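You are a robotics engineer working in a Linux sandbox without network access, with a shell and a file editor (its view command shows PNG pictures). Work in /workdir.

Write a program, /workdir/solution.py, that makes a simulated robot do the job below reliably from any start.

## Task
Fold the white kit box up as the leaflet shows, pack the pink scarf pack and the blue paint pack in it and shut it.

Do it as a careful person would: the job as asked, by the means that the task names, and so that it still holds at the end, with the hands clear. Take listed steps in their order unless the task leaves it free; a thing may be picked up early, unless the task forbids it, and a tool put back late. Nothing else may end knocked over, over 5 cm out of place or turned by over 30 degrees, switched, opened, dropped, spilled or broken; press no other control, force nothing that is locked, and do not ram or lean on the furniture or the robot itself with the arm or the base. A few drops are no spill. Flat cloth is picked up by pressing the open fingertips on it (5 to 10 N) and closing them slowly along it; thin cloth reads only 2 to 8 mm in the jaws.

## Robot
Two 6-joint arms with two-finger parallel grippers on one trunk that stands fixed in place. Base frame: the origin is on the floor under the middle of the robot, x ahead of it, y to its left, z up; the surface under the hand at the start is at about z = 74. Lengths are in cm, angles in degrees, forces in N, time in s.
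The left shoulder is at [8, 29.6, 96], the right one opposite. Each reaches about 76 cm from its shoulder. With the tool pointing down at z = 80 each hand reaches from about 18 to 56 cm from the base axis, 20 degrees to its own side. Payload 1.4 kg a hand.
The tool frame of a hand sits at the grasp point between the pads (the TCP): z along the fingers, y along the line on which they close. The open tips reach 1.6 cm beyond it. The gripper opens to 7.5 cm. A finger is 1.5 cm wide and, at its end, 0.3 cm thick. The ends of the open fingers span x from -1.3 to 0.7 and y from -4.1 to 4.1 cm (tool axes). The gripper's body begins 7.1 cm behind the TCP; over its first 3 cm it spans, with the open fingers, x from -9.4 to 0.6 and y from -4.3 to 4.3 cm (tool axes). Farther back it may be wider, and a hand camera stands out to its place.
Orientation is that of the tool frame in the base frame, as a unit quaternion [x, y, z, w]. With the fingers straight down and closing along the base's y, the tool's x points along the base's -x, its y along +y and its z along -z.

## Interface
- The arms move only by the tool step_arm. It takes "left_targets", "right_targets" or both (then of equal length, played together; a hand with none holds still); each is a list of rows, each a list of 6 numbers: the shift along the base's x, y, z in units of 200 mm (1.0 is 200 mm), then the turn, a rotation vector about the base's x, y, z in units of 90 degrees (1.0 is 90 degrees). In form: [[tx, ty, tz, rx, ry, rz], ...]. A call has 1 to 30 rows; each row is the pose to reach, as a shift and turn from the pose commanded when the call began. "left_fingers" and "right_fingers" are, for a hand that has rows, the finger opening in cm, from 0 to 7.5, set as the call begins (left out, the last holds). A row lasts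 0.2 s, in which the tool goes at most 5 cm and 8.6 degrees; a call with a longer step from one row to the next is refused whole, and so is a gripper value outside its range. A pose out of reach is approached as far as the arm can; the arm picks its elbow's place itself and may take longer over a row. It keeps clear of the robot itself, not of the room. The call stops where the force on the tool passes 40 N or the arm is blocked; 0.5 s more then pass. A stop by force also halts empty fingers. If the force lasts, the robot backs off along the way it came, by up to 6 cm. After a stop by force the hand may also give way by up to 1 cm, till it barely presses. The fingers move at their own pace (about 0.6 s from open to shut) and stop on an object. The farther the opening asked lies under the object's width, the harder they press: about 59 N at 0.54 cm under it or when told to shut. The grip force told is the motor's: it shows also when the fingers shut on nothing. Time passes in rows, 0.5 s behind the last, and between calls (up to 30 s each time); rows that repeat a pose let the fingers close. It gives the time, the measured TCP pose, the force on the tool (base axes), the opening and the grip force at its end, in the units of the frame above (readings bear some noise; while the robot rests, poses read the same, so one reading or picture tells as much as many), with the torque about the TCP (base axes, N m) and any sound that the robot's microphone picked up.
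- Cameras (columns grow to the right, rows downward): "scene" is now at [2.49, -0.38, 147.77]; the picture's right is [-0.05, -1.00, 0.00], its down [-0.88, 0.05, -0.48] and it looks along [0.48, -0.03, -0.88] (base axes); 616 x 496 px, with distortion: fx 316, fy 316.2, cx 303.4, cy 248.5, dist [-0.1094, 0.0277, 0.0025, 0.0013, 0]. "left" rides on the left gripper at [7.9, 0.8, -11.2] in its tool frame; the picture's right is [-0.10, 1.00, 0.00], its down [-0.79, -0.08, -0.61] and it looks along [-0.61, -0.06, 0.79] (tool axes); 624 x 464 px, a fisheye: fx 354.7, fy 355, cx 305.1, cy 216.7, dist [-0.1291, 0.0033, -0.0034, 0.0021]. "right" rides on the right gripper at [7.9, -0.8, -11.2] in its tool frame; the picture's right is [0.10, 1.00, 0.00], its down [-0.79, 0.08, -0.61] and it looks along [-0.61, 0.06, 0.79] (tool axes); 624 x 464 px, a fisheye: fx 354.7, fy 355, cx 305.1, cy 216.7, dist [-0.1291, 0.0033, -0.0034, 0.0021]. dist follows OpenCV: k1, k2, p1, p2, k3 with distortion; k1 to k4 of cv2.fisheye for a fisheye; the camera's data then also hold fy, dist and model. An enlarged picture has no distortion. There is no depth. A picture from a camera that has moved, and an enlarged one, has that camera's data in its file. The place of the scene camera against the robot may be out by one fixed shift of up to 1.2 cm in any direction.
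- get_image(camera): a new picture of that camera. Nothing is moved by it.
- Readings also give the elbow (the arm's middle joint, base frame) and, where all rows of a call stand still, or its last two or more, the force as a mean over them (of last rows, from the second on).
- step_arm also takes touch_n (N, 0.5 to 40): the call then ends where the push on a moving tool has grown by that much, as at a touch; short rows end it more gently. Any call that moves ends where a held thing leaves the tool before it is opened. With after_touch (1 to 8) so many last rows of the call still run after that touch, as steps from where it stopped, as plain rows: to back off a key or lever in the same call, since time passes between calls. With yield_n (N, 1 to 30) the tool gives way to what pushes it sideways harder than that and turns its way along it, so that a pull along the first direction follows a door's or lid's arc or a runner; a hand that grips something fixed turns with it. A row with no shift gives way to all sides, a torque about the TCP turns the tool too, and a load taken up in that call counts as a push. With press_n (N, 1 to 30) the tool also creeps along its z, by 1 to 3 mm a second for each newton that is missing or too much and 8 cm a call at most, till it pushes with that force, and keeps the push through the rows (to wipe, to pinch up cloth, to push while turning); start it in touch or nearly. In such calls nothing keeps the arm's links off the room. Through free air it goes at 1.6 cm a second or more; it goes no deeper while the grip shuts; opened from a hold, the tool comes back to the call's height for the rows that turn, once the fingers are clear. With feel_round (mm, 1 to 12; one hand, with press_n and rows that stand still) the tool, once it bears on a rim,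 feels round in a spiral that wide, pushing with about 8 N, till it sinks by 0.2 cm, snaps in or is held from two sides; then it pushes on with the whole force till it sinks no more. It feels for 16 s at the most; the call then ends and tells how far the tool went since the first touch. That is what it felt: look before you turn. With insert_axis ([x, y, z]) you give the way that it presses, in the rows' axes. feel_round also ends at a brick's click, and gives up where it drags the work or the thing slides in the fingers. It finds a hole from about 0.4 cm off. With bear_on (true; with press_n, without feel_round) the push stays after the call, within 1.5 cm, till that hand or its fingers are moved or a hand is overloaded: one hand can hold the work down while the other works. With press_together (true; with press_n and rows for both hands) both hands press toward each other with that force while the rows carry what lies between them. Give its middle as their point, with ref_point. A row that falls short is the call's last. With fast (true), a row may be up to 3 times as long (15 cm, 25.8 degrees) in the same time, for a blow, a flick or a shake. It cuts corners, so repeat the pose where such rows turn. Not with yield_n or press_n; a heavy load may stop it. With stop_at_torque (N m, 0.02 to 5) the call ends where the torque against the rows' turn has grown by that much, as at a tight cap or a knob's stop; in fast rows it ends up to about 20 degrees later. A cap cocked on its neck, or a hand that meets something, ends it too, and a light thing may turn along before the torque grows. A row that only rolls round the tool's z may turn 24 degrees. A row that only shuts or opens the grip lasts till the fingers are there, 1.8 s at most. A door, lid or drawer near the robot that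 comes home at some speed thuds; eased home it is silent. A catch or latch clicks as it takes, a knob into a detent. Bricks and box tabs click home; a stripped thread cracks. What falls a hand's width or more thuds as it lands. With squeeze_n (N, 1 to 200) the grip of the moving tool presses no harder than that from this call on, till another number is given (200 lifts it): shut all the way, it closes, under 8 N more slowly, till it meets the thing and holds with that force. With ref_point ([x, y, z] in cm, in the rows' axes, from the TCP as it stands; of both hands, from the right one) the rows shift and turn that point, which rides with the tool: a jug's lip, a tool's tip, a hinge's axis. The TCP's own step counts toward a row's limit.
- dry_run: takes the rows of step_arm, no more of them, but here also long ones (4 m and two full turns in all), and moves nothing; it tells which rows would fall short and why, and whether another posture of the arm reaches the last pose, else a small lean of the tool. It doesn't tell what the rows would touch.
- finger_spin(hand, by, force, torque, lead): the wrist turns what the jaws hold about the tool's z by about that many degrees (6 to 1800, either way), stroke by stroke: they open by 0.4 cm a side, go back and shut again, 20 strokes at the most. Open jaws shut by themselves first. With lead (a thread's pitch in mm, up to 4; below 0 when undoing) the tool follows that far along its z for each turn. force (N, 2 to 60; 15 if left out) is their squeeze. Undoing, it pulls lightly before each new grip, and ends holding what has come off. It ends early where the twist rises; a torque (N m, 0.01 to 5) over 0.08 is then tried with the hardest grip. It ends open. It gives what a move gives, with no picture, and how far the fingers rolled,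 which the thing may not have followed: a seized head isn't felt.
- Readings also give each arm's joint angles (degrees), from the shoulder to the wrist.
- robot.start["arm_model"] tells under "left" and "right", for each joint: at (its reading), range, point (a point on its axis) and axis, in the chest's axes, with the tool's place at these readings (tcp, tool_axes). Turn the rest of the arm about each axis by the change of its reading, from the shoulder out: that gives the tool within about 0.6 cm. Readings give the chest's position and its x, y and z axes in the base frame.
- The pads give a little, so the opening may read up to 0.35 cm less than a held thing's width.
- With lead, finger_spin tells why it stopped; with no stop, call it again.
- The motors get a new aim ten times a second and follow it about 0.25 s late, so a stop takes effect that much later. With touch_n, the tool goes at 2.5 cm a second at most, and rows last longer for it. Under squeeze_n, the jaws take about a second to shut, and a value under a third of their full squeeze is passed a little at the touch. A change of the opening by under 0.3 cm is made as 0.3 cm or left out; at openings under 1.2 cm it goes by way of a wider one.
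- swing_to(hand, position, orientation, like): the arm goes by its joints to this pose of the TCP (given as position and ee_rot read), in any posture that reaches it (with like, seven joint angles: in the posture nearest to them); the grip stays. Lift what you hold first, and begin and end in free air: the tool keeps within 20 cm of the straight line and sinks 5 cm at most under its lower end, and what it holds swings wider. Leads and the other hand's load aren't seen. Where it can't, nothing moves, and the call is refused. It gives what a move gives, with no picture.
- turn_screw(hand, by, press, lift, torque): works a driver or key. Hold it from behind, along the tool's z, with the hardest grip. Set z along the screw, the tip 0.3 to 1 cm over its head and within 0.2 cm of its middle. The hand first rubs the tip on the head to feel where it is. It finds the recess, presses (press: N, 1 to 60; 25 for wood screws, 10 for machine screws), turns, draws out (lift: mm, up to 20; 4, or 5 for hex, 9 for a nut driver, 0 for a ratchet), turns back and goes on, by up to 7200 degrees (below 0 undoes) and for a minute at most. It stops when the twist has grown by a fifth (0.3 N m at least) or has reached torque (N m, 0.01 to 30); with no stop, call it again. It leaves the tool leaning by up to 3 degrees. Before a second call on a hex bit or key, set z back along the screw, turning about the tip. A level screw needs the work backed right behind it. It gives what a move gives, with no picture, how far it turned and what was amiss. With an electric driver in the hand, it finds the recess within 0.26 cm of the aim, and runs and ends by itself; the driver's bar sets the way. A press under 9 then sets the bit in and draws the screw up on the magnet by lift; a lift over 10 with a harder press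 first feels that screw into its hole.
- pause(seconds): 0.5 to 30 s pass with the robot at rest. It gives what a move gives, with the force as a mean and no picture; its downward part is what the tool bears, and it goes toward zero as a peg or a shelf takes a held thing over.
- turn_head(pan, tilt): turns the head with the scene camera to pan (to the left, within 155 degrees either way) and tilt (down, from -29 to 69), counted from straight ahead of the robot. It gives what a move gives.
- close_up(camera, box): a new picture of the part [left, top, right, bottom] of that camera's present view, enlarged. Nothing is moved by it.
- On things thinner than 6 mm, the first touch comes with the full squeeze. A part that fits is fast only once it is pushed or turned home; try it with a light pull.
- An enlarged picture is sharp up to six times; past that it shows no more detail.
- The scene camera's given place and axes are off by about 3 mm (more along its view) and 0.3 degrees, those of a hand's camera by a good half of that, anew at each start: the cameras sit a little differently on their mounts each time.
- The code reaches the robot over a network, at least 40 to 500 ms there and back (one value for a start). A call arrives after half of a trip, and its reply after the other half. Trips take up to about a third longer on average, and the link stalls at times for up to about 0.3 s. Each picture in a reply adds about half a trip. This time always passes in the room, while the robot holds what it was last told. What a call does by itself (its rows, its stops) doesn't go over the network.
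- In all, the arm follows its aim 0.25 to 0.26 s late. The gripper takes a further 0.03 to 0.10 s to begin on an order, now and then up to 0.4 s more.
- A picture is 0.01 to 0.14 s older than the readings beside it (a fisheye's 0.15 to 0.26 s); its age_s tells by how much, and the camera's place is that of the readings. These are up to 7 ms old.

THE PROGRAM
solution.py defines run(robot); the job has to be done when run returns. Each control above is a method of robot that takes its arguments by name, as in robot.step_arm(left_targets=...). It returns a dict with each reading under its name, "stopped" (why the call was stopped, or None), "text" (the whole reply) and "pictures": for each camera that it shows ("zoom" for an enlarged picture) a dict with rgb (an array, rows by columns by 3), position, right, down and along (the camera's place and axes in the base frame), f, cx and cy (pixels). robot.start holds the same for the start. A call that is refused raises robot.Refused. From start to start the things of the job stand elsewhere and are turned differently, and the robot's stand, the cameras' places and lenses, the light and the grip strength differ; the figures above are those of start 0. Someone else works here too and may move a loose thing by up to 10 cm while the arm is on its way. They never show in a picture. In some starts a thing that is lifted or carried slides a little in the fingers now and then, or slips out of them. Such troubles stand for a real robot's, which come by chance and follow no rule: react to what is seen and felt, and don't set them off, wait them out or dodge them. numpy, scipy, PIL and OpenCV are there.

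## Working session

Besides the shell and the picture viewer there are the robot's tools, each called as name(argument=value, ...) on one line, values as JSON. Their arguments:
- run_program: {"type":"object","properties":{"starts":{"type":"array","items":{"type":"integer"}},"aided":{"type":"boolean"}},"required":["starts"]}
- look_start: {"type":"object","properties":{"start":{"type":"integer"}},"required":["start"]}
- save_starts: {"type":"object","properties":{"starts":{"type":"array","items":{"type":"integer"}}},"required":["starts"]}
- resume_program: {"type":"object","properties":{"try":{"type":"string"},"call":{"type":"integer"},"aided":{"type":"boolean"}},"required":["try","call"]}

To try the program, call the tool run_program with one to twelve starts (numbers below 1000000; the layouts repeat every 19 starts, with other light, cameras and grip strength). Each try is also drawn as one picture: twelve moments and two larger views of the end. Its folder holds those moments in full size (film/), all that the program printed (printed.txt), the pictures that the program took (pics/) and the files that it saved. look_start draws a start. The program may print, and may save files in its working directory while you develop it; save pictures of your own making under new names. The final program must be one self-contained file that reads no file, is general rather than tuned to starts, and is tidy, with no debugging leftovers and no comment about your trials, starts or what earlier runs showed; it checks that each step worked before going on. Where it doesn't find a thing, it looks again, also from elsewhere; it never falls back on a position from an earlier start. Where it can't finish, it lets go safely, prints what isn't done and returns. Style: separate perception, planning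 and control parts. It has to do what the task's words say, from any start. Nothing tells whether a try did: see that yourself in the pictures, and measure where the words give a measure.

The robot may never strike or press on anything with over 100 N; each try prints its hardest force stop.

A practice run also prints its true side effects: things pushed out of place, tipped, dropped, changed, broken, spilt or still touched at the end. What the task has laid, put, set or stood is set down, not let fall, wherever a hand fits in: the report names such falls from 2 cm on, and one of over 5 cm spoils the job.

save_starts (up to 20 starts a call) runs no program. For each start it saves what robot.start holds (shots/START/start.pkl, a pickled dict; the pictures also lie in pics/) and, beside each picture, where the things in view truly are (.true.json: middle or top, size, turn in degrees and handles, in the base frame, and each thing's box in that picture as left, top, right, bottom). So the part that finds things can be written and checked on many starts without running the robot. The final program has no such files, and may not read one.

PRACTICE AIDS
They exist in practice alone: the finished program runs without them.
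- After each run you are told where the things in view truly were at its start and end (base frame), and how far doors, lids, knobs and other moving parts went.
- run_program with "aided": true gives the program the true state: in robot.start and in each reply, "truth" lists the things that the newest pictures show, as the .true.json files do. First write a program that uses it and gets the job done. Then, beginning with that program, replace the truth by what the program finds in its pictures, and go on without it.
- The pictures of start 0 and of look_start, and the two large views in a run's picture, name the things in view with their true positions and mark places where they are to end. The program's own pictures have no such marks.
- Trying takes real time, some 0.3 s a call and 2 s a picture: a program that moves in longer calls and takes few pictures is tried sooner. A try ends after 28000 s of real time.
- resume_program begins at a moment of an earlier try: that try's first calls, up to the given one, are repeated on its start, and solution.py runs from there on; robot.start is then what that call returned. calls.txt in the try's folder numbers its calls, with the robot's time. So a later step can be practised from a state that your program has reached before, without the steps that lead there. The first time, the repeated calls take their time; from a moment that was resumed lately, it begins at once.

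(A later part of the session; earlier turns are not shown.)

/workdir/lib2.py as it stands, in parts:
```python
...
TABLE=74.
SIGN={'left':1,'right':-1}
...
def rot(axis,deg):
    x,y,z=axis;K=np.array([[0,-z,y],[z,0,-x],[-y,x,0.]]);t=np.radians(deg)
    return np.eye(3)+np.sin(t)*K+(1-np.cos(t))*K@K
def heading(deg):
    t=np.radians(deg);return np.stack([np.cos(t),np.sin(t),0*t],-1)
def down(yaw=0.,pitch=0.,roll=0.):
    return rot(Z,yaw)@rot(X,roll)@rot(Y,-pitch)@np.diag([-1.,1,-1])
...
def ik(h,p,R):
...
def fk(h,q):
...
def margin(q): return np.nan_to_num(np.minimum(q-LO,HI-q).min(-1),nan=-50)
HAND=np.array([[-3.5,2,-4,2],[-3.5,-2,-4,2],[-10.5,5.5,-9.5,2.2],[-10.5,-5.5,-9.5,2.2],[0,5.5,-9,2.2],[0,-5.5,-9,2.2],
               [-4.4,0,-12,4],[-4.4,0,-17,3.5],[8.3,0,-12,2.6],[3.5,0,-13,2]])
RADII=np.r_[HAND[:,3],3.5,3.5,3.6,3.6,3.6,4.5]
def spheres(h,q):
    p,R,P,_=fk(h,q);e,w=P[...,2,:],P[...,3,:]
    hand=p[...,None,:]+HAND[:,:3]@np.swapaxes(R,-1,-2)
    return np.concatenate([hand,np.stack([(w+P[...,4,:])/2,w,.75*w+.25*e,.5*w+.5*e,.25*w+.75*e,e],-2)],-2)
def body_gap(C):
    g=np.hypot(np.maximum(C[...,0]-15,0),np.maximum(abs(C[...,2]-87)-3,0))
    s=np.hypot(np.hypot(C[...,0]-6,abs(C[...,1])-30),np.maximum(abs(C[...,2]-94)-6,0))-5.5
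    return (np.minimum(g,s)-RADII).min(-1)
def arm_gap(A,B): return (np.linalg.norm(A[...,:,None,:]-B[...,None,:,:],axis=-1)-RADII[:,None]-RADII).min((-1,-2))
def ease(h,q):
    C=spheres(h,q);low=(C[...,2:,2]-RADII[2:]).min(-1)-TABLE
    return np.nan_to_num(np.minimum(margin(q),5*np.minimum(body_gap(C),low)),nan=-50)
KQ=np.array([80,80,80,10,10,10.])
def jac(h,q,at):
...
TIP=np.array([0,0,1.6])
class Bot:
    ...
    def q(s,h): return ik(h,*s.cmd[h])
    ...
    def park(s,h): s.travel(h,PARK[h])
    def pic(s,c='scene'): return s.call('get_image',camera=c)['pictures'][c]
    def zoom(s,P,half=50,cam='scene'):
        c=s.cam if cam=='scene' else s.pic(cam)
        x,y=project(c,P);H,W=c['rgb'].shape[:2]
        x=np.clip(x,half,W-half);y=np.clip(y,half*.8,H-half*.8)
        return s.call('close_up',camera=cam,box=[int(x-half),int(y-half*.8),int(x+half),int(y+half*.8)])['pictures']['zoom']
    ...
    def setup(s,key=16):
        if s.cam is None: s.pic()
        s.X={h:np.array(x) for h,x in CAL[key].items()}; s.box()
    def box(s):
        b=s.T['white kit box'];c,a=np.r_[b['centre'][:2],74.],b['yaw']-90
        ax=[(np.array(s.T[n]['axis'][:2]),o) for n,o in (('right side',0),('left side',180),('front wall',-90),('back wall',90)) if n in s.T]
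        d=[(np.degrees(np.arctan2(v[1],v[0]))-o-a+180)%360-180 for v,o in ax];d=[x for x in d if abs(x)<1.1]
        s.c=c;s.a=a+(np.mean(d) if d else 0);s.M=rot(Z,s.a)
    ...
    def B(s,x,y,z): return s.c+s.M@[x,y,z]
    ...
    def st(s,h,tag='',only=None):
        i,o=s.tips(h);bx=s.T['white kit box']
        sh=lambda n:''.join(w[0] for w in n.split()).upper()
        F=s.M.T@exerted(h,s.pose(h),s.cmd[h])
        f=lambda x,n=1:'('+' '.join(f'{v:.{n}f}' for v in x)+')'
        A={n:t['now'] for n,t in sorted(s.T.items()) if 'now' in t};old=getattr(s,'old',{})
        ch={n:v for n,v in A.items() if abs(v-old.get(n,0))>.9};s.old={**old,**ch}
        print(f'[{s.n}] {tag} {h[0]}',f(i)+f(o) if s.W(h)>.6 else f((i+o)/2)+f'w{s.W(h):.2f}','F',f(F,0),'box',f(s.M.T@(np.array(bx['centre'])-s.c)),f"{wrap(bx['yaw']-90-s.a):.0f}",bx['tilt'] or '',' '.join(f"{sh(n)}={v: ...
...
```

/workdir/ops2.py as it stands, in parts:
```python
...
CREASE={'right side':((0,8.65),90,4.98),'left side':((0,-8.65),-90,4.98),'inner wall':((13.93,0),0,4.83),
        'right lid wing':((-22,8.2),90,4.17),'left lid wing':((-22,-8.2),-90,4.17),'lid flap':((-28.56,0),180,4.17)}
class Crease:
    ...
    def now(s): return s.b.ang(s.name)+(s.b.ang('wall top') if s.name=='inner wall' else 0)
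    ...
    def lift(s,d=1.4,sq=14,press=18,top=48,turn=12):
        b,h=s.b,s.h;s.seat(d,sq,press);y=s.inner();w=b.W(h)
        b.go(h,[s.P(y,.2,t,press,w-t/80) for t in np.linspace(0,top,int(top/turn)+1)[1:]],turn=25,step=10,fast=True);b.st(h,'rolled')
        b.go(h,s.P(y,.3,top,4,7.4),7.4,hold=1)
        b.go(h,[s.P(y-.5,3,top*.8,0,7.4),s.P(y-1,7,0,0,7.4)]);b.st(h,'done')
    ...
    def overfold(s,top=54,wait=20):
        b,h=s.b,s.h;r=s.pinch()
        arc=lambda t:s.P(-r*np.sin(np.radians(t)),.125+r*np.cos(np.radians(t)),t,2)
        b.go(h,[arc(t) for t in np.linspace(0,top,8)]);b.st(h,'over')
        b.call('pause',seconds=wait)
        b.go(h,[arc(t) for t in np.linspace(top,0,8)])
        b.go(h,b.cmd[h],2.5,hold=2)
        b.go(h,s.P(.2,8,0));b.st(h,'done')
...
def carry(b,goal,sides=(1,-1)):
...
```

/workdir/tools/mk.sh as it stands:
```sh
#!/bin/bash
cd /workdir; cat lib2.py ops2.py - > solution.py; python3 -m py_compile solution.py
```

View /workdir/start0/pics/000_scene.png

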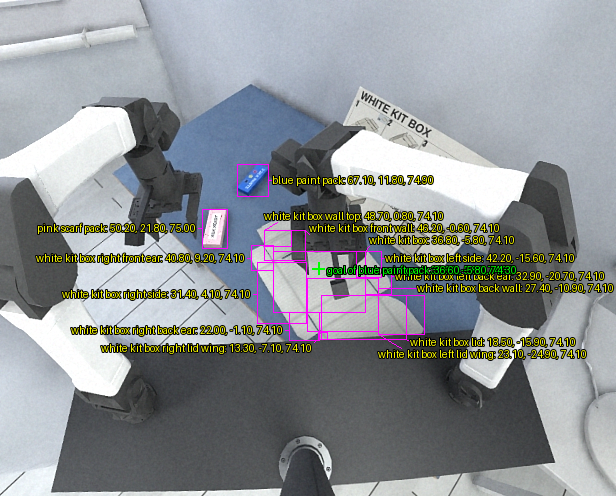

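View /workdir/runs/036_start16/film.png

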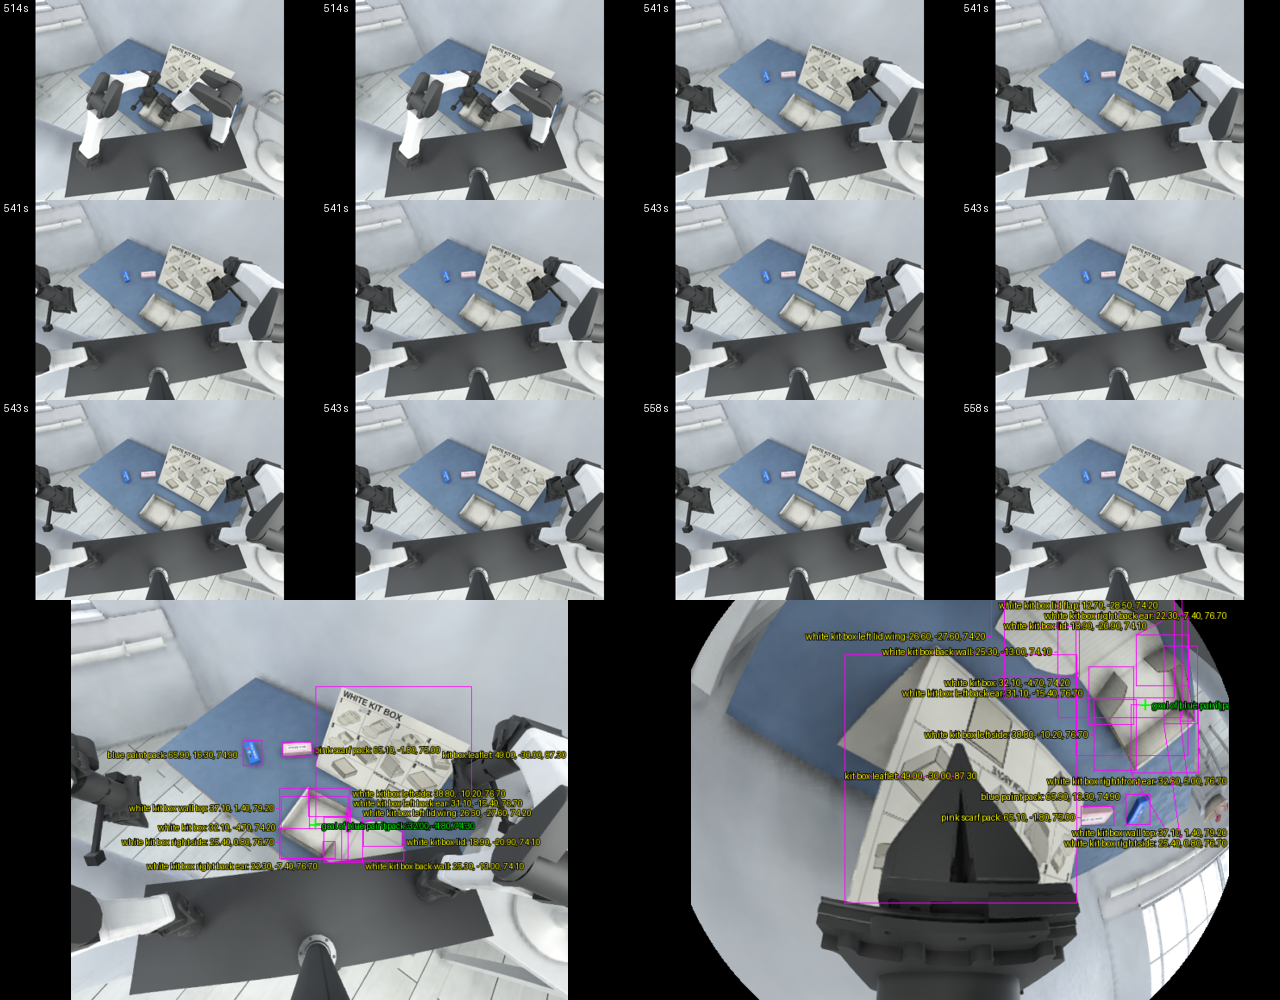

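```bash
cd /workdir && cat tools/top.py; cat tools/fit0.py; cat tools/cal1.py; cat tools/mont.py; ls shots/16 shots/16/pics; cat shots/16/pics/000_scene.true.json | head -c 3000
```

```text
import json,pickle,numpy as np,cv2
from PIL import Image,ImageDraw
def project(p,P):
    d=P-np.array(p['position']);z=d@np.array(p['along']);x=d@np.array(p['right'])/z;y=d@np.array(p['down'])/z
    if p.get('model')=='radial':
        k1,k2,p1,p2,k3=p['dist'];r2=x*x+y*y;s=1+k1*r2+k2*r2*r2+k3*r2**3
        x,y=x*s+2*p1*x*y+p2*(r2+2*x*x),y*s+p1*(r2+2*y*y)+2*p2*x*y
    return x*p['f']+p['cx'],y*p.get('fy',p['f'])+p['cy']
S=3.6
W=Image.new('RGB',(5*396,4*432))
for i in range(19):
    s=pickle.load(open(f'shots/{i}/start.pkl','rb'));p=s['pictures']['scene']
    Y,X=np.meshgrid(55-np.arange(396)/S,110-np.arange(432)/S)
    x,y=project(p,np.stack([X,Y,X*0+74],-1))
    im=Image.fromarray(cv2.remap(p['rgb'],x.astype('f4'),y.astype('f4'),cv2.INTER_LINEAR))
    D=ImageDraw.Draw(im);D.text((3,3),str(i),fill=(255,0,0))
    for a in range(0,110,10):
        for b in range(-50,51,10):
            u,v=(55-b)*S,(110-a)*S;r=2 if b==0 and a%50==0 else 0.7;D.ellipse([u-r,v-r,u+r,v+r],fill=(255,0,0))
    W.paste(im,((i%5)*396,(i//5)*432))
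W.save('/tmp/a.png')
import sys; sys.path.insert(0,'/workdir')
from lib0 import *
import cv2
from scipy import ndimage as ndi
from scipy.optimize import least_squares
from PIL import Image
HALF=[(18.76,0),(18.76,2.93),(19.06,3.12),(19.06,6.18),(18.76,6.37),(18.76,7.99),(13.28,8.32),(13.28,8.8),(13.8,8.88),(13.8,12.45),(11.84,13.45),(7.85,13.45),(7.85,13.63),(-7.83,13.63),(-7.83,13.45),(-11.6,13.45),(-13.57,12.48),(-13.57,8.9),(-13.26,8.6),(-13.26,8.2),(-13.82,8.2),(-13.98,8.98),(-14.55,9.83),(-15.46,10.67),(-16.86,11.55),(-18.55,12.37),(-26.17,12.37),(-27.8,8.2),(-28.56,8.2),(-28.56,7.62),(-32.73,6.45),(-32.73,0)]
OUT=np.array(HALF+[(x,-y) for x,y in HALF[::-1][1:-1]])
def samples(step=.4):
    P=[];N=[];I=[]
    for i,(a,b) in enumerate(zip(OUT,np.roll(OUT,-1,0))):
        L=np.linalg.norm(b-a)
        if L<1: continue
        t=(b-a)/L
        for s in np.arange(.3,L-.29,step): P.append(a+s*t);N.append([t[1],-t[0]]);I.append(i)
    return np.c_[P,np.full(len(P),.25)],np.c_[N,np.zeros(len(P))],np.array(I)
SP,SN,SI=samples()
def moved(cam,x):
    R=Rot.from_rotvec(x[3:]).as_matrix();c=dict(cam)
    c['position']=np.array(cam['position'])+x[:3]
    for k in('right','down','along'): c[k]=R@np.array(cam[k])
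    return c
def samp(im,xy): return ndi.map_coordinates(im,[xy[...,1],xy[...,0]],order=1,mode='constant',cval=0)
def fit(cam,P,N):
    rgb=cam['rgb'].astype(float);s=rgb.sum(2)+1
    blue=(rgb[...,2]-rgb[...,0])/s
    tab=(blue>.09)&(s>120); card=(blue<.06)&(s>380)
    sc=ndi.gaussian_filter(tab*1.,2),ndi.gaussian_filter(card*1.,2)
    ok=(P-cam['position'])@cam['along']>3;P=P[ok];N=N[ok]
    best=None
    for rx in np.arange(-7,7.1,1.):
        for ry in np.arange(-7,7.1,1.):
            for rz in (-4,-2,0,2,4):
                r=np.radians(rx*cam['right']+ry*cam['down']+rz*cam['along'])
                c=moved(cam,np.r_[0,0,0,r])
                v=(samp(sc[0],project(c,P[::2]+.6*N[::2]))*samp(sc[1],project(c,P[::2]-.6*N[::2]))).sum()
                if best is None or v>best[0]: best=v,np.r_[0,0,0,r]
    x=best[1];red=ndi.gaussian_filter(rgb[...,0],.7)
    for rng in [18,12,8,4,3]:
        c=moved(cam,x);p=project(c,P);t=project(c,P+.05*np.cross(Z,N))-p;n=np.c_[t[:,1],-t[:,0]];n/=np.linalg.norm(n,axis=1)[:,None]
        n*=np.sign(((project(c,P+.05*N)-p)*n).sum(1))[:,None]
        ds=np.arange(-rng,rng+.1,.25);L=p[:,None]+ds[None,:,None]*n[:,None]
        g=samp(red,L-n[:,None])-samp(red,L+n[:,None])
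        g*=(samp(sc[0],L+7*n[:,None])>.5)*(samp(sc[1],L-5*n[:,None])>.5)
        k=g.argmax(1);good=(g.max(1)>25)&(k>0)&(k<len(ds)-1)
        q=p+ds[k][:,None]*n
        f=lambda x:np.r_[((project(moved(cam,x),P[good])-q[good])*n[good]).sum(1),x[:3]/3,x[3:]*5]
        r=least_squares(f,x,loss='soft_l1',f_scale=.7);x=r.x
    cov=np.linalg.inv(r.jac.T@r.jac)
    return x,good.sum(),np.median(np.abs(r.fun[:-6])),cov,(P[good],q[good],n[good],SI[ok][good])
if __name__=='__main__':
  for run in sys.argv[1:]:
    data,T=pickle.load(open(f'runs/{run}/data.pkl','rb'))
    c=np.r_[T['white kit box']['centre'][:2],74.];d=np.array(T['inner wall']['centre'])-T['lid']['centre'];a=np.degrees(np.arctan2(d[1],d[0]))
    M=rot(Z,a);P=c+SP@M.T;N=SN@M.T
    res=[];ims=[]
    for h,pic,r,cmd in data:
        x,n,e,cov,obs=fit(pic,P,N)
        p=np.array(r[h+'_position']);R=Rot.from_quat(r[h+'_ee_rot']).as_matrix()
        dR=Rot.from_rotvec(x[3:]).as_matrix();pt=pic['position']+x[:3]+dR@(p-pic['position'])
        res.append((h,p,R,pt,dR@R,n,e,cov,cmd,obs,{k:v for k,v in pic.items() if k!='rgb'},x))
        im=pic['rgb'].copy()
        for u,v in project(moved(pic,x),P):
            if 0<u<624 and 0<v<464: cv2.circle(im,(int(u),int(v)),1,(255,0,0))
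        ims.append(im)
        if len(res)%4==0: print(h,'dp',pt-p,'dR',np.degrees(x[3:]),n,round(e,2))
    pickle.dump((res,c,a),open(f'runs/{run}/fit.pkl','wb'))
    Image.fromarray(np.vstack([np.hstack(ims[i:i+16:4]) for i in (0,24)])).resize((1872,696)).save('/tmp/a.png')
import sys; sys.path.insert(0,'/workdir')
from lib0 import *
from scipy.optimize import least_squares
def grav(h,q):
    p,R,P,A=fk(h,q)
    pts=[(P[1]+P[2])/2,(P[2]+P[3])/2,(P[3]+P[4])/2,P[4]+R@[0,0,6]];ms=[1.5,1.,.45,.9]
    tau=np.zeros(6)
    for j in range(1,6):
        for k,(x,m) in enumerate(zip(pts,ms)):
            if k>=min(j-1,3): tau[j]+=A[j]@np.cross((x-P[j])/100,-9.81*m*Z)
    return tau
G0=np.array([0,.05,.15,.35,1.2,0])
for run in sys.argv[1:]:
  res,c,a=pickle.load(open(f'runs/{run}/fit.pkl','rb'))
  print(run,c,a)
  for h in ['right','left']:
    D=[r for r in res if r[0]==h and np.sqrt(np.diag(r[7])[:3].sum())<.35]
    Q=[ik(h,r[1],r[2]) for r in D];G=[grav(h,q) for q in Q]
    def pred(x,i):
        p,R,_,_=fk(h,Q[i]+x[:6]+(G0+x[15:21])*G[i])
        p=p+R@x[6:9];R=R@Rot.from_rotvec(np.radians(x[9:12])).as_matrix()
        return p+x[12:15],R
    def f(x):
        o=[]
        for i,r in enumerate(D):
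            p,R=pred(x,i);o.append(np.r_[p-r[3],np.degrees(Rot.from_matrix(R@r[4].T).as_rotvec())/3]/.08)
        return np.r_[np.ravel(o),x[:6]/2,x[6:9]/.15,x[9:12]/.2,x[12:15]/.1,x[15:]/[.01,.05,.07,.2,.4,.01]]
    s=least_squares(f,np.zeros(21));e=s.fun[:6*len(D)].reshape(-1,6)*.08
    print(h,np.sqrt((e**2).mean(0))*[1,1,1,3,3,3]); print([round(float(x),3) for x in s.x])
import sys
from PIL import Image, ImageDraw
def mont(files,out,cols=3,scale=1.0):
    ims=[Image.open(f).convert('RGB') for f in files]
    w=int(max(i.width for i in ims)*scale);h=int(max(i.height for i in ims)*scale)
    rows=(len(ims)+cols-1)//cols
    W=Image.new('RGB',(w*min(cols,len(ims)),h*rows))
    for j,im in enumerate(ims):
        im=im.resize((int(im.width*scale),int(im.height*scale)),Image.LANCZOS)
        ImageDraw.Draw(im).text((4,4),'/'.join(files[j].split('/')[-3:]).replace('/pics','').replace('.png',''),fill=(255,0,0))
        W.paste(im,((j%cols)*w,(j//cols)*h))
    W.save(out)
if __name__=='__main__':
    mont(sys.argv[4:],sys.argv[1],int(sys.argv[2]),float(sys.argv[3]))
shots/16:
pics
start.pkl

shots/16/pics:
000_left.json
000_left.png
000_left.true.json
000_right.json
000_right.png
000_right.true.json
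000_scene.json
000_scene.png
000_scene.true.json
{"time_s": 0.0, "things": [{"name": "white kit box", "centre": [40.0, -0.3, 74.1], "size": [17.3, 16.3, 0.3], "yaw": 141.0, "tilt": 0, "foot_top_z": [74.0, 74.3], "box": [263, 233, 345, 308]}, {"name": "pink scarf pack", "centre": [65.1, -1.8, 75.0], "size": [11.5, 4.8, 2.0], "yaw": 87.0, "tilt": 0, "foot_top_z": [74.0, 76.0], "box": [291, 189, 326, 206]}, {"name": "white kit box inside", "top": [39.9, -0.4, 74.3], "size": [14.6, 12.6], "yaw": 141.0}, {"name": "blue paint pack", "centre": [65.9, 16.3, 74.9], "size": [11.0, 4.0, 1.8], "yaw": -165.0, "tilt": 0, "foot_top_z": [74.0, 75.8], "box": [244, 181, 263, 211]}, {"name": "white kit box back wall", "centre": [33.3, -8.7, 74.1], "moves": "turns", "axis": [-0.78, 0.63, 0.0], "pivot": [34.9, -6.7, 74.1], "now": -0.0, "shut_open": [90.0, 0.0], "box": [309, 262, 361, 320]}, {"name": "white kit box right front ear", "centre": [38.0, 15.1, 74.1], "handles": [[39.7, 16.6, 74.1]], "moves": "turns", "axis": [0.78, -0.63, 0.0], "pivot": [36.1, 12.8, 74.1], "now": -0.0, "shut_open": [90.0, 0.0], "box": [239, 262, 262, 286]}, {"name": "white kit box lid", "centre": [26.9, -16.6, 74.1], "moves": "turns", "axis": [-0.78, 0.63, 0.0], "pivot": [31.7, -10.7, 74.1], "now": 0.0, "shut_open": [90.0, 0.0], "box": [325, 273, 407, 343]}, {"name": "white kit box right back ear", "centre": [24.6, -1.6, 74.1], "handles": [[23.5, -3.6, 74.1]], "moves": "turns", "axis": [-0.78, 0.63, 0.0], "pivot": [26.3, 0.7, 74.1], "now": 0.0, "shut_open": [90.0, 0.0], "box": [296, 308, 324, 332]}, {"name": "white kit box right side", "centre": [31.2, 6.7, 74.1], "moves": "turns", "axis": [0.63, 0.78, 0.0], "pivot": [33.2, 5.1, 74.1], "now": 0.0, "shut_open": [90.0, 0.0], "box": [252, 273, 308, 321]}, {"name": "white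 kit box left back ear", "centre": [42.0, -15.7, 74.1], "handles": [[39.8, -16.7, 74.1]], "moves": "turns", "axis": [-0.78, 0.63, 0.0], "pivot": [43.9, -13.5, 74.1], "now": 0.0, "shut_open": [90.0, 0.0], "box": [345, 250, 369, 272]}, {"name": "white kit box right lid wing", "centre": [18.7, -10.5, 74.1], "handles": [[16.8, -10.5, 74.1]], "moves": "turns", "axis": [0.63, 0.78, 0.0], "pivot": [20.5, -11.5, 74.1], "now": 0.0, "shut_open": [90.0, 0.0], "box": [325, 319, 358, 343]}, {"name": "white kit box left lid wing", "centre": [34.6, -23.3, 74.1], "handles": [[35.0, -25.1, 74.1]], "moves": "turns", "axis": [-0.63, -0.78, 0.0], "pivot": [33.3, -21.8, 74.1], "now": 0.0, "shut_open": [90.0, 0.0], "box": [362, 271, 407, 303]}, {"name": "white kit box front wall", "centre": [46.7, 8.0, 74.1], "moves": "turns", "axis": [0.78, -0.63, 0.0], "pivot": [45.1, 6.0, 74.1], "now": -0.0, "shut_open": [90.0, 0.0], "box": [250, 224, 302, 273]}, {"name": "white kit box wall top", "centre": [48.5, 10.3, 74.1], "moves": "turns", "axis": [0.78, -0.63, 0.0], "pivot": [48.3, 10.0, 74.1], "now": -0.0, "shut_open": [90.0, 0.0], "box": [249, 224, 288, 262]}, {"name": "white kit box inner wall", "centre": [50.3, 12.5, 74.1], "handles": [[51.4, 13.8, 7
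```

```bash
cd /workdir && tools/mk.sh <<'E'
def exp(b):
    b.setup(16);b.st('left')
    carry(b,(41,11,51));b.park('left');b.park('right');b.pic();b.box()
    for n in ('right lid wing','left lid wing','lid flap'):
        c=Crease(b,n)
        for k in range(4):
            if c.now()>25: break
            c.lift()
        c.overfold(top=60,wait=10)
        b.park(c.h)
    b.zoom(b.B(-12,0,2),70)
E
```

```text
(no output)
```

resume_program(try="036_start16", call=234, aided=true)

```text
start 16: the program crashed; ended at 616 s after 33 calls; force stops 0; side effects: kit box right dust is still touched; picture: runs/037_start16/film.png
truly, at the start (base frame, cm): white kit box middle [40.0, -0.3, 74.1], turned 141.0 degrees; pink scarf pack middle [65.1, -1.8, 75.0], turned 87.0 degrees; white kit box inside top [39.9, -0.4, 74.3], turned 141.0 degrees; blue paint pack middle [65.9, 16.3, 74.9], turned -165.0 degrees; white kit box back wall middle [33.3, -8.7, 74.1], turned to -0.0 degrees (shut 90.0, open 0.0); white kit box right front ear middle [38.0, 15.1, 74.1], turned to -0.0 degrees (shut 90.0, open 0.0); white kit box lid middle [26.9, -16.6, 74.1], turned to 0.0 degrees (shut 90.0, open 0.0); white kit box right back ear middle [24.6, -1.6, 74.1], turned to 0.0 degrees (shut 90.0, open 0.0); white kit box right side middle [31.2, 6.7, 74.1], turned to 0.0 degrees (shut 90.0, open 0.0); white kit box left back ear middle [42.0, -15.7, 74.1], turned to 0.0 degrees (shut 90.0, open 0.0); white kit box right lid wing middle [18.7, -10.5, 74.1], turned to 0.0 degrees (shut 90.0, open 0.0); white kit box left lid wing middle [34.6, -23.3, 74.1], turned to 0.0 degrees (shut 90.0, open 0.0); white kit box front wall middle [46.7, 8.0, 74.1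], turned to -0.0 degrees (shut 90.0, open 0.0); white kit box wall top middle [48.5, 10.3, 74.1], turned to -0.0 degrees (shut 90.0, open 0.0); white kit box inner wall middle [50.3, 12.5, 74.1], turned to -0.0 degrees (shut 90.0, open 0.0); white kit box lid flap middle [20.8, -24.2, 74.1], turned to 0.0 degrees (shut 90.0, open 0.0)
truly, at the end (base frame, cm): white kit box middle [41.1, 9.8, 74.5], turned 146.0 degrees; pink scarf pack middle [65.1, -1.8, 75.0], turned 87.0 degrees; white kit box inside top [41.0, 9.7, 74.6], turned 146.0 degrees; blue paint pack middle [65.9, 16.3, 74.9], turned -165.0 degrees; white kit box right lid wing middle [22.3, -3.1, 76.8], turned to 82.5 degrees (shut 90.0, open 0.0); white kit box lid middle [29.4, -7.5, 74.5], turned to 0.0 degrees (shut 90.0, open 0.0); white kit box lid flap middle [23.9, -15.6, 74.6], turned to 0.4 degrees (shut 90.0, open 0.0); white kit box right back ear middle [31.7, 6.2, 77.3], turned to 81.4 degrees (shut 90.0, open 0.0); white kit box back wall middle [35.1, 1.0, 74.5], turned to 0.1 degrees (shut 90.0, open 0.0); white kit box left lid wing middle [37.6, -13.5, 74.2], turned to 0.9 degrees (shut 90.0, open 0.0); white kit box left back ear middle [41.2, -1.0, 76.9], turned to 66.8 degrees (shut 90.0, open 0.0); white kit box right side middle [34.0, 14.7, 77.3], turned to 89.2 degrees (shut 90.0, open 0.0); white kit box left side middle [48.4, 4.9, 76.7], turned to 89.3 degrees (shut 90.0, open 0.0); white kit box right front ear middle [40.9, 19.5, 77.2], turned to 89.6 degrees (shut 90.0, open 0.0); white kit box inner wall middle [45.4, 16.0, 77.0], turned to 88.4 degrees (shut 90.0, open 0.0); white kit box wall top middle [45.7, 16.2, 79.6], turned to 90.8 degrees (shut 90.0, open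 0.0)
truly, parts that move: white kit box back wall turns from 90 (shut) to 0 (open) degrees: -0 at the start, -0.5 to 0.1 on the way, 0.1 at the end; white kit box right front ear turns from 90 (shut) to 0 (open) degrees: -0 at the start, -0 to 89.6 on the way, 89.6 at the end; white kit box lid turns from 90 (shut) to 0 (open) degrees: 0 at the start, -0.1 to 0.2 on the way, 0 at the end; white kit box right back ear turns from 90 (shut) to 0 (open) degrees: 0 at the start, 0 to 81.4 on the way, 81.4 at the end; white kit box right side turns from 90 (shut) to 0 (open) degrees: 0 at the start, 0 to 89.3 on the way, 89.2 at the end; white kit box left back ear turns from 90 (shut) to 0 (open) degrees: 0 at the start, 0 to 66.8 on the way, 66.8 at the end; white kit box right lid wing turns from 90 (shut) to 0 (open) degrees: 0 at the start, -0.1 to 82.5 on the way, 82.5 at the end; white kit box left lid wing turns from 90 (shut) to 0 (open) degrees: 0 at the start, 0 to 0.9 on the way, 0.9 at the end
4: the arm would meet the robot's body; short by 0
[25] STOP right p [20.14 -0.33 77.24] p-cmd [-1.55 -2.23  6.3 ] right hand out of reach, approached as far as the arm can: row 4 (row 4: the arm would meet the robot's body; short by 0.4 cm and 3.0 degree stops so far: 1
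[26] seat r (-21.2 6.8 0.4)(-21.1 12.3 0.2) F (-1 0 -19) box (0.0 0.0 0.2) -1  RLW=19
[27] rolled r (-21.3 7.5 0.3)(-21.4 10.0 3.1) F (0 0 -17) box (0.1 -0.3 0.2) 0  RLW=65
   !! right hand out of reach, approached as far as the arm can: row 7 (row 7: the arm would meet the robot's body; short by 0
[29] STOP right p [20.32 -0.93 81.9 ] p-cmd [ 0.08 -0.27 -0.7 ] right hand out of reach, approached as far as the arm can: row 7 (row 7: the arm would meet the robot's body; short by 0.4 cm and 7.0 degree stops so far: 1
[29] done r (-22.2 5.8 5.9)(-22.2 13.1 6.8) F (0 0 0) box (-0.4 -0.6 0.1) 1  RLW=35
[32] seat r (-21.2 8.3 0.6)(-21.2 10.7 0.5) F (-2 1 -10) box (0.0 0.0 0.2) -0  RLW=54
[33] pinch r (-21.8 7.9 1.5)w0.34 F (-0 1 -0) box (-0.3 -0.1 0.5) 1 2 RLW=82
Traceback (most recent call last):
  File "solution.py", line 237, in run
    try: exp(b)
         ~~~^^^
  File "solution.py", line 402, in exp
    c.overfold(top=60,wait=10)
    ~~~~~~~~~~^^^^^^^^^^^^^^^^
  File "solution.py", line 295, in overfold
    b.go(h,[arc(t) for t in np.linspace(0,top,8)]);b.st(h,'over')
            ~~~^^^
  File "solution.py", line 294, in <lambda>
    arc=lambda t:s.P(-r*np.sin(np.radians(t)),.125+r*np.cos(np.radians(t)),t,2)
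                 ~~~^^^^^^^^^^^^^^^^^^^^^^^^^^^^^^^^^^^^^^^^^^^^^^^^^^^^^^^^^^^
  File "solution.py", line 275, in P
    return s.b.P(s.h,s.pt(y,z),s.R(roll),(0,-s.flip*w/2,1.6),-F*Z,(0,0,1.6) if mid else None)
           ~~~~~^^^^^^^^^^^^^^^^^^^^^^^^^^^^^^^^^^^^^^^^^^^^^^^^^^^^^^^^^^^^^^^^^^^^^^^^^^^^^
  File "solution.py", line 220, in P
    return s.aim(h,s.B(*pt)-R@at,R,None if F is None else s.M@F,at if fat is None else np.array(fat,float))
           ~~~~~^^^^^^^^^^^^^^^^^^^^^^^^^^^^^^^^^^^^^^^^^^^^^^^^^^^^^^^^^^^^^^^^^^^^^^^^^^^^^^^^^^^^^^^^^^^
  File "solution.py", line 214, in aim
    if margin(q)<-2: raise RuntimeError(f'LIMIT {h} {q}')
                     ^^^^^^^^^^^^^^^^^^^^^^^^^^^^^^^^^^^^
RuntimeError: LIMIT right [ 37.86  78.04  59.42  92.99  47.55 -49.69]
```

```bash
cd /workdir && tools/mk.sh <<'E'
def exp(b):
    b.park('left');b.park('right');rng=np.random.default_rng(1);h='right';out=[];t0=time.time()
    c,C=b.cmd[h];q0=b.q(h)
    while len(out)<900 and time.time()-t0<420:
        R=down(rng.uniform(-180,180),rng.uniform(-35,55),rng.uniform(-62,62)*(rng.random()<.7))
        y=rng.uniform(-32,18);z=74+14*rng.random()**2
        xs=np.arange(45,0,-.5);p=np.c_[xs,0*xs+y,0*xs+z]-R@TIP;q=ik(h,p,R+0*p[:,:,None])
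        g=np.nan_to_num(body_gap(spheres(h,q)),nan=99)
        if not (g<0).any(): continue
        k=np.argmax(g<0)
        if k<12 or k+8>len(xs): continue
        ks=np.arange(k-12,k+8)
        if margin(q[ks[:-3]]).min()<3: continue
        t=np.linspace(0,1,11)[1:-1,None];pp,RR,_,_=fk(h,q0+(q[ks[0]]-q0)*t);pp=pp+np.sin(np.pi*t)*[7,0,3]
        if ease(h,ik(h,pp,RR)).min()<3: continue
        rows=[[float(x) for x in np.r_[(a-c)/20,Rot.from_matrix(B@C.T).as_rotvec()/(np.pi/2)]] for a,B in list(zip(pp,RR))+[(a,R) for a in p[ks]]]
        try: r=b.robot.dry_run(right_targets=rows)
        except b.robot.Refused as e: print('ref',e); continue
        out.append((p[ks],R,r['text']))
        if len(out)<4: print(r['text'][:600])
    pickle.dump(out,open('dry.pkl','wb'));print(len(out))
E
```

```text
(no output)
```

run_program(starts=[16])

```text
start 16: the program ran to its end; ended at 59 s after 902 calls; force stops 0; side effects: none; picture: runs/038_start16/film.png
truly, at the start (base frame, cm): white kit box middle [40.0, -0.3, 74.1], turned 141.0 degrees; pink scarf pack middle [65.1, -1.8, 75.0], turned 87.0 degrees; white kit box inside top [39.9, -0.4, 74.3], turned 141.0 degrees; blue paint pack middle [65.9, 16.3, 74.9], turned -165.0 degrees; white kit box back wall middle [33.3, -8.7, 74.1], turned to -0.0 degrees (shut 90.0, open 0.0); white kit box right front ear middle [38.0, 15.1, 74.1], turned to -0.0 degrees (shut 90.0, open 0.0); white kit box lid middle [26.9, -16.6, 74.1], turned to 0.0 degrees (shut 90.0, open 0.0); white kit box right back ear middle [24.6, -1.6, 74.1], turned to 0.0 degrees (shut 90.0, open 0.0); white kit box right side middle [31.2, 6.7, 74.1], turned to 0.0 degrees (shut 90.0, open 0.0); white kit box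 left back ear middle [42.0, -15.7, 74.1], turned to 0.0 degrees (shut 90.0, open 0.0); white kit box right lid wing middle [18.7, -10.5, 74.1], turned to 0.0 degrees (shut 90.0, open 0.0); white kit box left lid wing middle [34.6, -23.3, 74.1], turned to 0.0 degrees (shut 90.0, open 0.0); white kit box front wall middle [46.7, 8.0, 74.1], turned to -0.0 degrees (shut 90.0, open 0.0); white kit box wall top middle [48.5, 10.3, 74.1], turned to -0.0 degrees (shut 90.0, open 0.0); white kit box inner wall middle [50.3, 12.5, 74.1], turned to -0.0 degrees (shut 90.0, open 0.0); white kit box lid flap middle [20.8, -24.2, 74.1], turned to 0.0 degrees (shut 90.0, open 0.0)
truly, at the end (base frame, cm): white kit box middle [40.0, -0.3, 74.1], turned 141.0 degrees; pink scarf pack middle [65.1, -1.8, 75.0], turned 87.0 degrees; white kit box inside top [39.9, -0.4, 74.3], turned 141.0 degrees; blue paint pack middle [65.9, 16.3, 74.9], turned -165.0 degrees; kit box leaflet middle [49.0, -30.0, 87.3], turned -132.0 degrees; white kit box lid flap middle [20.8, -24.2, 74.1], turned to 0.0 degrees (shut 90.0, open 0.0); white kit box left lid wing middle [34.6, -23.3, 74.1], turned to 0.0 degrees (shut 90.0, open 0.0); white kit box lid middle [26.9, -16.6, 74.1], turned to 0.0 degrees (shut 90.0, open 0.0); white kit box right front ear middle [38.0, 15.1, 74.1], turned to -0.0 degrees (shut 90.0, open 0.0); white kit box left back ear middle [42.0, -15.7, 74.1], turned to 0.0 degrees (shut 90.0, open 0.0); white kit box right lid wing middle [18.7, -10.5, 74.1], turned to 0.0 degrees (shut 90.0, open 0.0); white kit box back wall middle [33.3, -8.7, 74.1], turned to -0.0 degrees (shut 90.0, open 0.0); white kit box right side middle [31.2, 6.7, 74.1], turned to 0.0 degrees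 (shut 90.0, open 0.0); white kit box inner wall middle [50.3, 12.5, 74.1], turned to -0.0 degrees (shut 90.0, open 0.0); desk fan plug middle [25.3, -79.0, 88.0], turned -135.0 degrees; white kit box wall top middle [48.5, 10.3, 74.1], turned to -0.0 degrees (shut 90.0, open 0.0)
truly, parts that move: white kit box back wall turns from 90 (shut) to 0 (open) degrees: -0 at the start, -0 to -0 on the way, -0 at the end; white kit box right front ear turns from 90 (shut) to 0 (open) degrees: -0 at the start, -0 to -0 on the way, -0 at the end; white kit box lid turns from 90 (shut) to 0 (open) degrees: 0 at the start, 0 to 0 on the way, 0 at the end; white kit box right back ear turns from 90 (shut) to 0 (open) degrees: 0 at the start, 0 to 0 on the way, 0 at the end; white kit box right side turns from 90 (shut) to 0 (open) degrees: 0 at the start, 0 to 0 on the way, 0 at the end; white kit box left back ear turns from 90 (shut) to 0 (open) degrees: 0 at the start, 0 to 0 on the way, 0 at the end; white kit box right lid wing turns from 90 (shut) to 0 (open) degrees: 0 at the start, 0 to 0 on the way, 0 at the end; white kit box left lid wing turns from 90 (shut) to 0 (open) degrees: 0 at the start, 0 to 0 on the way, 0 at the end
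right hand would fall short: row 16, 17, 18, 19, 20, 21, 22, 23, 24, 25, 26, 27, 28, 29 (row 16: the arm would meet the robot's body; short by 0.5 cm and 0.0 degrees; no clear posture reaches the last pose from here)
right hand would fall short: row 24, 25, 26, 27, 28, 29 (row 24: the arm would meet the robot's body; short by 0.8 cm and 0.0 degrees; no clear posture reaches the last pose from here; it does with the tool turned by [4.0, 14.0, -1.0] degrees about the base axes)
right hand would fall short: row 17, 18, 19, 20, 21, 22, 23, 24, 25, 26, 27, 28, 29 (row 17: the arm would meet the robot's body; short by 0.4 cm and 0.0 degrees; no clear posture reaches the last pose from here)
900
```

```bash
cd /workdir && cat > tools/body0.py <<'E'
import sys,re; sys.path.insert(0,'/workdir')
from lib2 import *
D=pickle.load(open('runs/038_start16/dry.pkl','rb'))
import collections
cnt=collections.Counter();B=[]
for p,R,t in D:
    m=re.search(r'\(row (\d+): ([^;]*);( short by ([\d.]+) cm and ([\d.]+))?',t)
    if not m: cnt['none']+=1; B.append((p[-1],R,0)); continue
    k=int(m[1])-10
    cnt[m[2],k<=0]+=1
    if k>0 and 'body' in m[2]: B.append(((p[k]+p[k-1])/2,R,1))
print(cnt)
P=np.array([b[0] for b in B]);R=np.array([b[1] for b in B]);hit=np.array([b[2] for b in B])>0
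q=ik('right',P,R);ok=margin(q)>1;q=q[ok];hit=hit[ok]
pickle.dump((q,hit),open('/tmp/bd.pkl','wb'))
C=spheres('right',q)
g=np.hypot(np.maximum(C[...,0]-15,0),np.maximum(abs(C[...,2]-87)-3,0))-RADII
s=np.hypot(np.hypot(C[...,0]-6,abs(C[...,1])-30),np.maximum(abs(C[...,2]-94)-6,0))-5.5-RADII
G=np.concatenate([g,s],-1);k=G.argmin(1)
for i in np.unique(k):
    v=G[(k==i)&hit,i]
    if len(v): print(i,len(v),np.percentile(v,[0,10,50,90,100]),((k==i)&~hit).sum())
E
python3 tools/body0.py
```

```text
Counter({("the arm would meet the robot's body", False): 758, 'none': 124, ("the arm would meet the robot's body", True): 17, ('the arm would meet the other arm', False): 1})
0 45 [-1.25 -0.58  1.38  3.98  5.32] 3
1 9 [-0.04  0.07  3.01  4.66  5.73] 5
2 125 [-2.2  -2.2  -0.77  0.98  3.22] 8
3 14 [-1.65 -1.31  0.44  2.96  3.68] 2
4 135 [-2.2  -0.99  0.02  4.03  5.54] 1
5 68 [-2.2  -0.87  0.47  3.37  4.7 ] 0
7 31 [-3.19 -2.4  -0.74  1.01  1.81] 2
8 250 [-2.6  -1.43  0.34  2.07  3.68] 98
9 7 [1.98 2.09 2.88 3.11 3.15] 0
10 14 [-1.97 -1.39 -0.62  0.44  1.28] 0
11 17 [-2.55 -1.35 -0.02  1.94  2.04] 1
12 3 [0.79 0.91 1.41 1.9  2.03] 0
18 2 [0.18 0.22 0.4  0.59 0.63] 0
19 1 [-0.18 -0.18 -0.18 -0.18 -0.18] 0
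20 6 [-2.84 -2.81 -2.07 -0.23  0.5 ] 1
21 7 [-1.8  -1.25 -0.33  1.11  1.13] 0
24 24 [-1.51 -0.92 -0.15  1.72  4.24] 1
```

```bash
cd /workdir && cat > tools/body1.py <<'E'
import sys,re; sys.path.insert(0,'/workdir')
from lib2 import *
from scipy.optimize import least_squares
q,hit=pickle.load(open('/tmp/bd.pkl','rb'))
p,R,P,_=fk('right',q);e,w=P[:,2],P[:,3]
LINK=np.stack([P[:,4],(w+P[:,4])/2,w,.75*w+.25*e,.5*w+.5*e,.25*w+.75*e,e],1)
def gaps(x,sym,one):
    bx=x[:8];lr=x[8:11];S=x[11:11+4*sym].reshape(-1,4);O=x[11+4*sym:].reshape(-1,4)
    H=np.r_[S,S*[1,-1,1,1],O]
    C=np.concatenate([p[:,None]+H[:,:3]@np.swapaxes(R,-1,-2),LINK],1);rad=np.r_[H[:,3],lr[0],lr[0],lr[1],lr[2],lr[2],lr[2],lr[2]]
    d=np.stack([C[...,0]-bx[0],np.maximum(bx[1]-C[...,2],C[...,2]-bx[2]),abs(C[...,1])-bx[3]],-1)
    g=np.linalg.norm(np.maximum(d,0),axis=-1)+np.minimum(d.max(-1),0)
    s=np.hypot(np.hypot(C[...,0]-bx[4],abs(C[...,1])-30),np.maximum(C[...,2]-bx[6],0)+np.maximum(bx[7]-C[...,2],0))-bx[5]
    return np.concatenate([g-rad,s-rad],1)
best=None;rng=np.random.default_rng(int(sys.argv[1]))
for trial in range(8):
    S=np.array([[-3.5,2,-4,2],[-10.5,5.5,-9.5,2.2],[0,5.5,-9,2.2],[0,3.7,0,1],[-6,3,-12,3]]);O=np.array([[8.3,0,-12,2.6],[3.5,0,-13,2],[-4.4,0,-12,4],[8,0,-15,2.]])
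    x0=np.r_[15,84,90,38,6,5.5,100,88,3.5,3.6,3.6,S.ravel(),O.ravel()];x=x0+rng.normal(size=len(x0))*(1 if trial else 0)
    if trial%2: x[1:3]=rng.uniform(86,93),rng.uniform(93,97)
    for T in (1,.4,.15):
        def f(x):
            G=gaps(x,len(S),len(O));m=G.min(1);g=m-T*np.log(np.exp(-(G-m[:,None])/T).sum(1))
            return np.r_[np.where(hit,g,np.minimum(g,0)),(x-x0)*.05]
        r=least_squares(f,x,loss='soft_l1',f_scale=.3,max_nfev=25);x=r.x
    g=gaps(x,len(S),len(O)).min(1)[hit]
    print(trial,round(r.cost,1),np.percentile(g,[1,10,50,90,99]),x[:11])
    if best is None or r.cost<best[0]: best=r.cost,x
x=best[1];print(x[:11]);print(x[11:].reshape(-1,4));G=gaps(x,len(S),len(O));print(np.bincount(G.argmin(1)[hit]))
E
time python3 tools/body1.py 0
```

```text
0 14.0 [-0.48 -0.25  0.01  0.28  0.55] [15.36 79.85 85.27 42.26  6.19  5.47 95.93 95.96  4.1   5.53  3.55]
1 15.9 [-0.56 -0.26  0.02  0.3   0.59] [15.1  79.71 85.2  42.23  6.6   4.87 96.25 95.86  4.33  5.75  3.6 ]
2 14.2 [-0.48 -0.26  0.01  0.28  0.55] [15.35 79.85 85.28 42.27  6.22  5.46 95.92 96.02  4.1   5.54  3.54]
3 13.4 [-0.5  -0.24  0.02  0.28  0.54] [15.24 79.77 85.28 42.26  6.59  4.95 96.23 95.74  4.18  5.61  3.6 ]
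4 15.9 [-0.54 -0.27  0.02  0.3   0.63] [15.14 79.75 85.22 42.22  6.57  4.96 96.19 95.89  4.28  5.71  3.6 ]
5 13.4 [-0.5  -0.24  0.02  0.28  0.54] [15.24 79.77 85.29 42.26  6.59  4.95 96.23 95.74  4.18  5.61  3.57]
6 13.4 [-0.49 -0.24  0.02  0.28  0.55] [15.28 79.79 85.32 42.27  6.58  5.02 96.2  95.81  4.14  5.56  3.6 ]
7 26.6 [-0.32 -0.22  0.03  0.58  1.27] [38.74 89.18 86.08 44.35  0.83  4.91 97.25 88.01  1.8   1.78  5.62]
[15.28 79.79 85.32 42.27  6.58  5.02 96.2  95.81  4.14  5.56  3.6 ]
[[ -1.33   2.95  -2.48   3.49]
 [ -8.07   4.64  -6.13   2.85]
 [ -0.33   4.69  -5.47   2.64]
 [  0.15   3.85   1.25   1.43]
 [ -4.56   3.63 -13.63   0.77]
 [  8.69  -0.56 -12.13   2.27]
 [  5.69  -0.56 -11.8    1.92]
 [ -4.5   -3.61  -9.97   3.57]
 [ 10.08  -2.43 -12.32   0.51]]
[ 65 127  89  68   3  26  13  48  51   0 160   7   3  36  25   3  13   0   0   0   0   0   2   4   0   0   0   1   1   0   0   8   0   1   4]
real	1m0.333s
user	1m37.104s
sys	0m8.070s
```

```bash
cd /workdir && python3 - <<'E'
import re
s=open('lib2.py').read()
a=s.index('HAND=np.array');b=s.index('def arm_gap')
s=s[:a]+'''HAND=np.array([[x,y*s,z,r] for x,y,z,r in ((-1.33,2.95,-2.48,3.49),(-8.07,4.64,-6.13,2.85),(-.33,4.69,-5.47,2.64),(.15,3.85,1.25,1.43),(-4.5,3.6,-10,3.57)) for s in (1,-1)]+[[8.69,0,-12.13,2.5],[5.69,0,-11.8,2.1]])
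RADII=np.r_[HAND[:,3],4.14,4.14,5.56,3.6,3.6,3.6,4.5]
CORNERS=np.array([[-9.4,4.3,-7.1],[-9.4,-4.3,-7.1],[.6,4.3,-7.1],[.6,-4.3,-7.1],[10,2,-10.5],[10,-2,-10.5]])
def spheres(h,q):
    p,R,P,_=fk(h,q);e,w=P[...,2,:],P[...,3,:]
    hand=p[...,None,:]+HAND[:,:3]@np.swapaxes(R,-1,-2)
    return np.concatenate([hand,np.stack([P[...,4,:],(w+P[...,4,:])/2,w,.75*w+.25*e,.5*w+.5*e,.25*w+.75*e,e],-2)],-2)
def body_gap(C):
    g=np.hypot(np.maximum(C[...,0]-15.3,0),np.maximum(abs(C[...,2]-82.55)-2.8,0))
    s=np.hypot(np.hypot(C[...,0]-6.6,abs(C[...,1])-30),C[...,2]-96)-5
    return (np.minimum(g,s)-RADII).min(-1)
'''+s[b:]
a=s.index('def ease');b=s.index('KQ=')
s=s[:a]+'''def ease(h,q):
    C=spheres(h,q);p,R,_,_=fk(h,q);low=np.minimum((C[...,12:,2]-RADII[12:]).min(-1),(p[...,None,2]+R[...,2,:]@CORNERS.T).min(-1))-TABLE
    return np.nan_to_num(np.minimum(margin(q),8*np.minimum(body_gap(C),low)),nan=-50)
'''+s[b:]
open('lib2.py','w').write(s)
E
cat > tools/map0.py <<'E'
import sys; sys.path.insert(0,'/workdir')
exec(open('lib2.py').read()+open('ops2.py').read())
import cv2
xs=np.arange(22,60,2.);ys=np.arange(-26,32,2.);C=np.stack(np.meshgrid(xs,ys,[74.],indexing='ij'),-1).reshape(-1,3)
def best(variants,a):
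    M=rot(Z,a);out=np.full(len(C),-50.)
    for h,poses in variants:
        R=M@np.array([w[1] for w in poses]);p=np.array([w[0] for w in poses])@M.T-R@TIP
        out=np.maximum(out,ease(h,ik(h,C[:,None]+p,R+0*C[:,None,None])).min(1))
    return out.reshape(len(xs),len(ys))
def crease(name):
    o,a,L=CREASE[name];e=heading(a);t=np.cross(e,Z);V=[]
    for h,flip,pitch in itertools.product(SIGN,(1,-1),(-20,0,15,30)):
        V.append((h,[(np.r_[o,0]+y*e+z*Z,rot(t,r)@down(a-90*flip,pitch)) for y,z,r in ((2,0,0),(2,7,0),(2,2.5,45),(-2,1.6,60))]))
    return V
rows=[]
for a in (0,20,45,70,90,135,180,225):
    ms=[best(crease(n),a) for n in ('right lid wing','left lid wing','lid flap','right side','left side','inner wall')]
    ms.insert(3,np.minimum.reduce(ms[:3]))
    ims=[]
    for m in ms:
        im=np.zeros(m.shape+(3,),'u1');im[m>0]=(0,0,200);im[m>5]=(0,200,200);im[m>10]=(0,200,0)
        im=cv2.resize(im[::-1,::-1],None,fx=6,fy=6,interpolation=cv2.INTER_NEAREST)
        for x in (30,40,50): im[int((59-x)*3),:]=128
        for y in (-20,0,20): im[:,int((31-y)*3)]=128
        cv2.putText(im,str(a),(2,12),0,.4,(255,255,255));ims.append(np.pad(im,((2,2),(2,2),(0,0)),constant_values=255))
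    rows.append(np.hstack(ims))
cv2.imwrite('/tmp/a.png',np.vstack(rows))
E
time python3 tools/map0.py
```

```text
real	0m5.388s
user	0m5.205s
sys	0m0.351s
```

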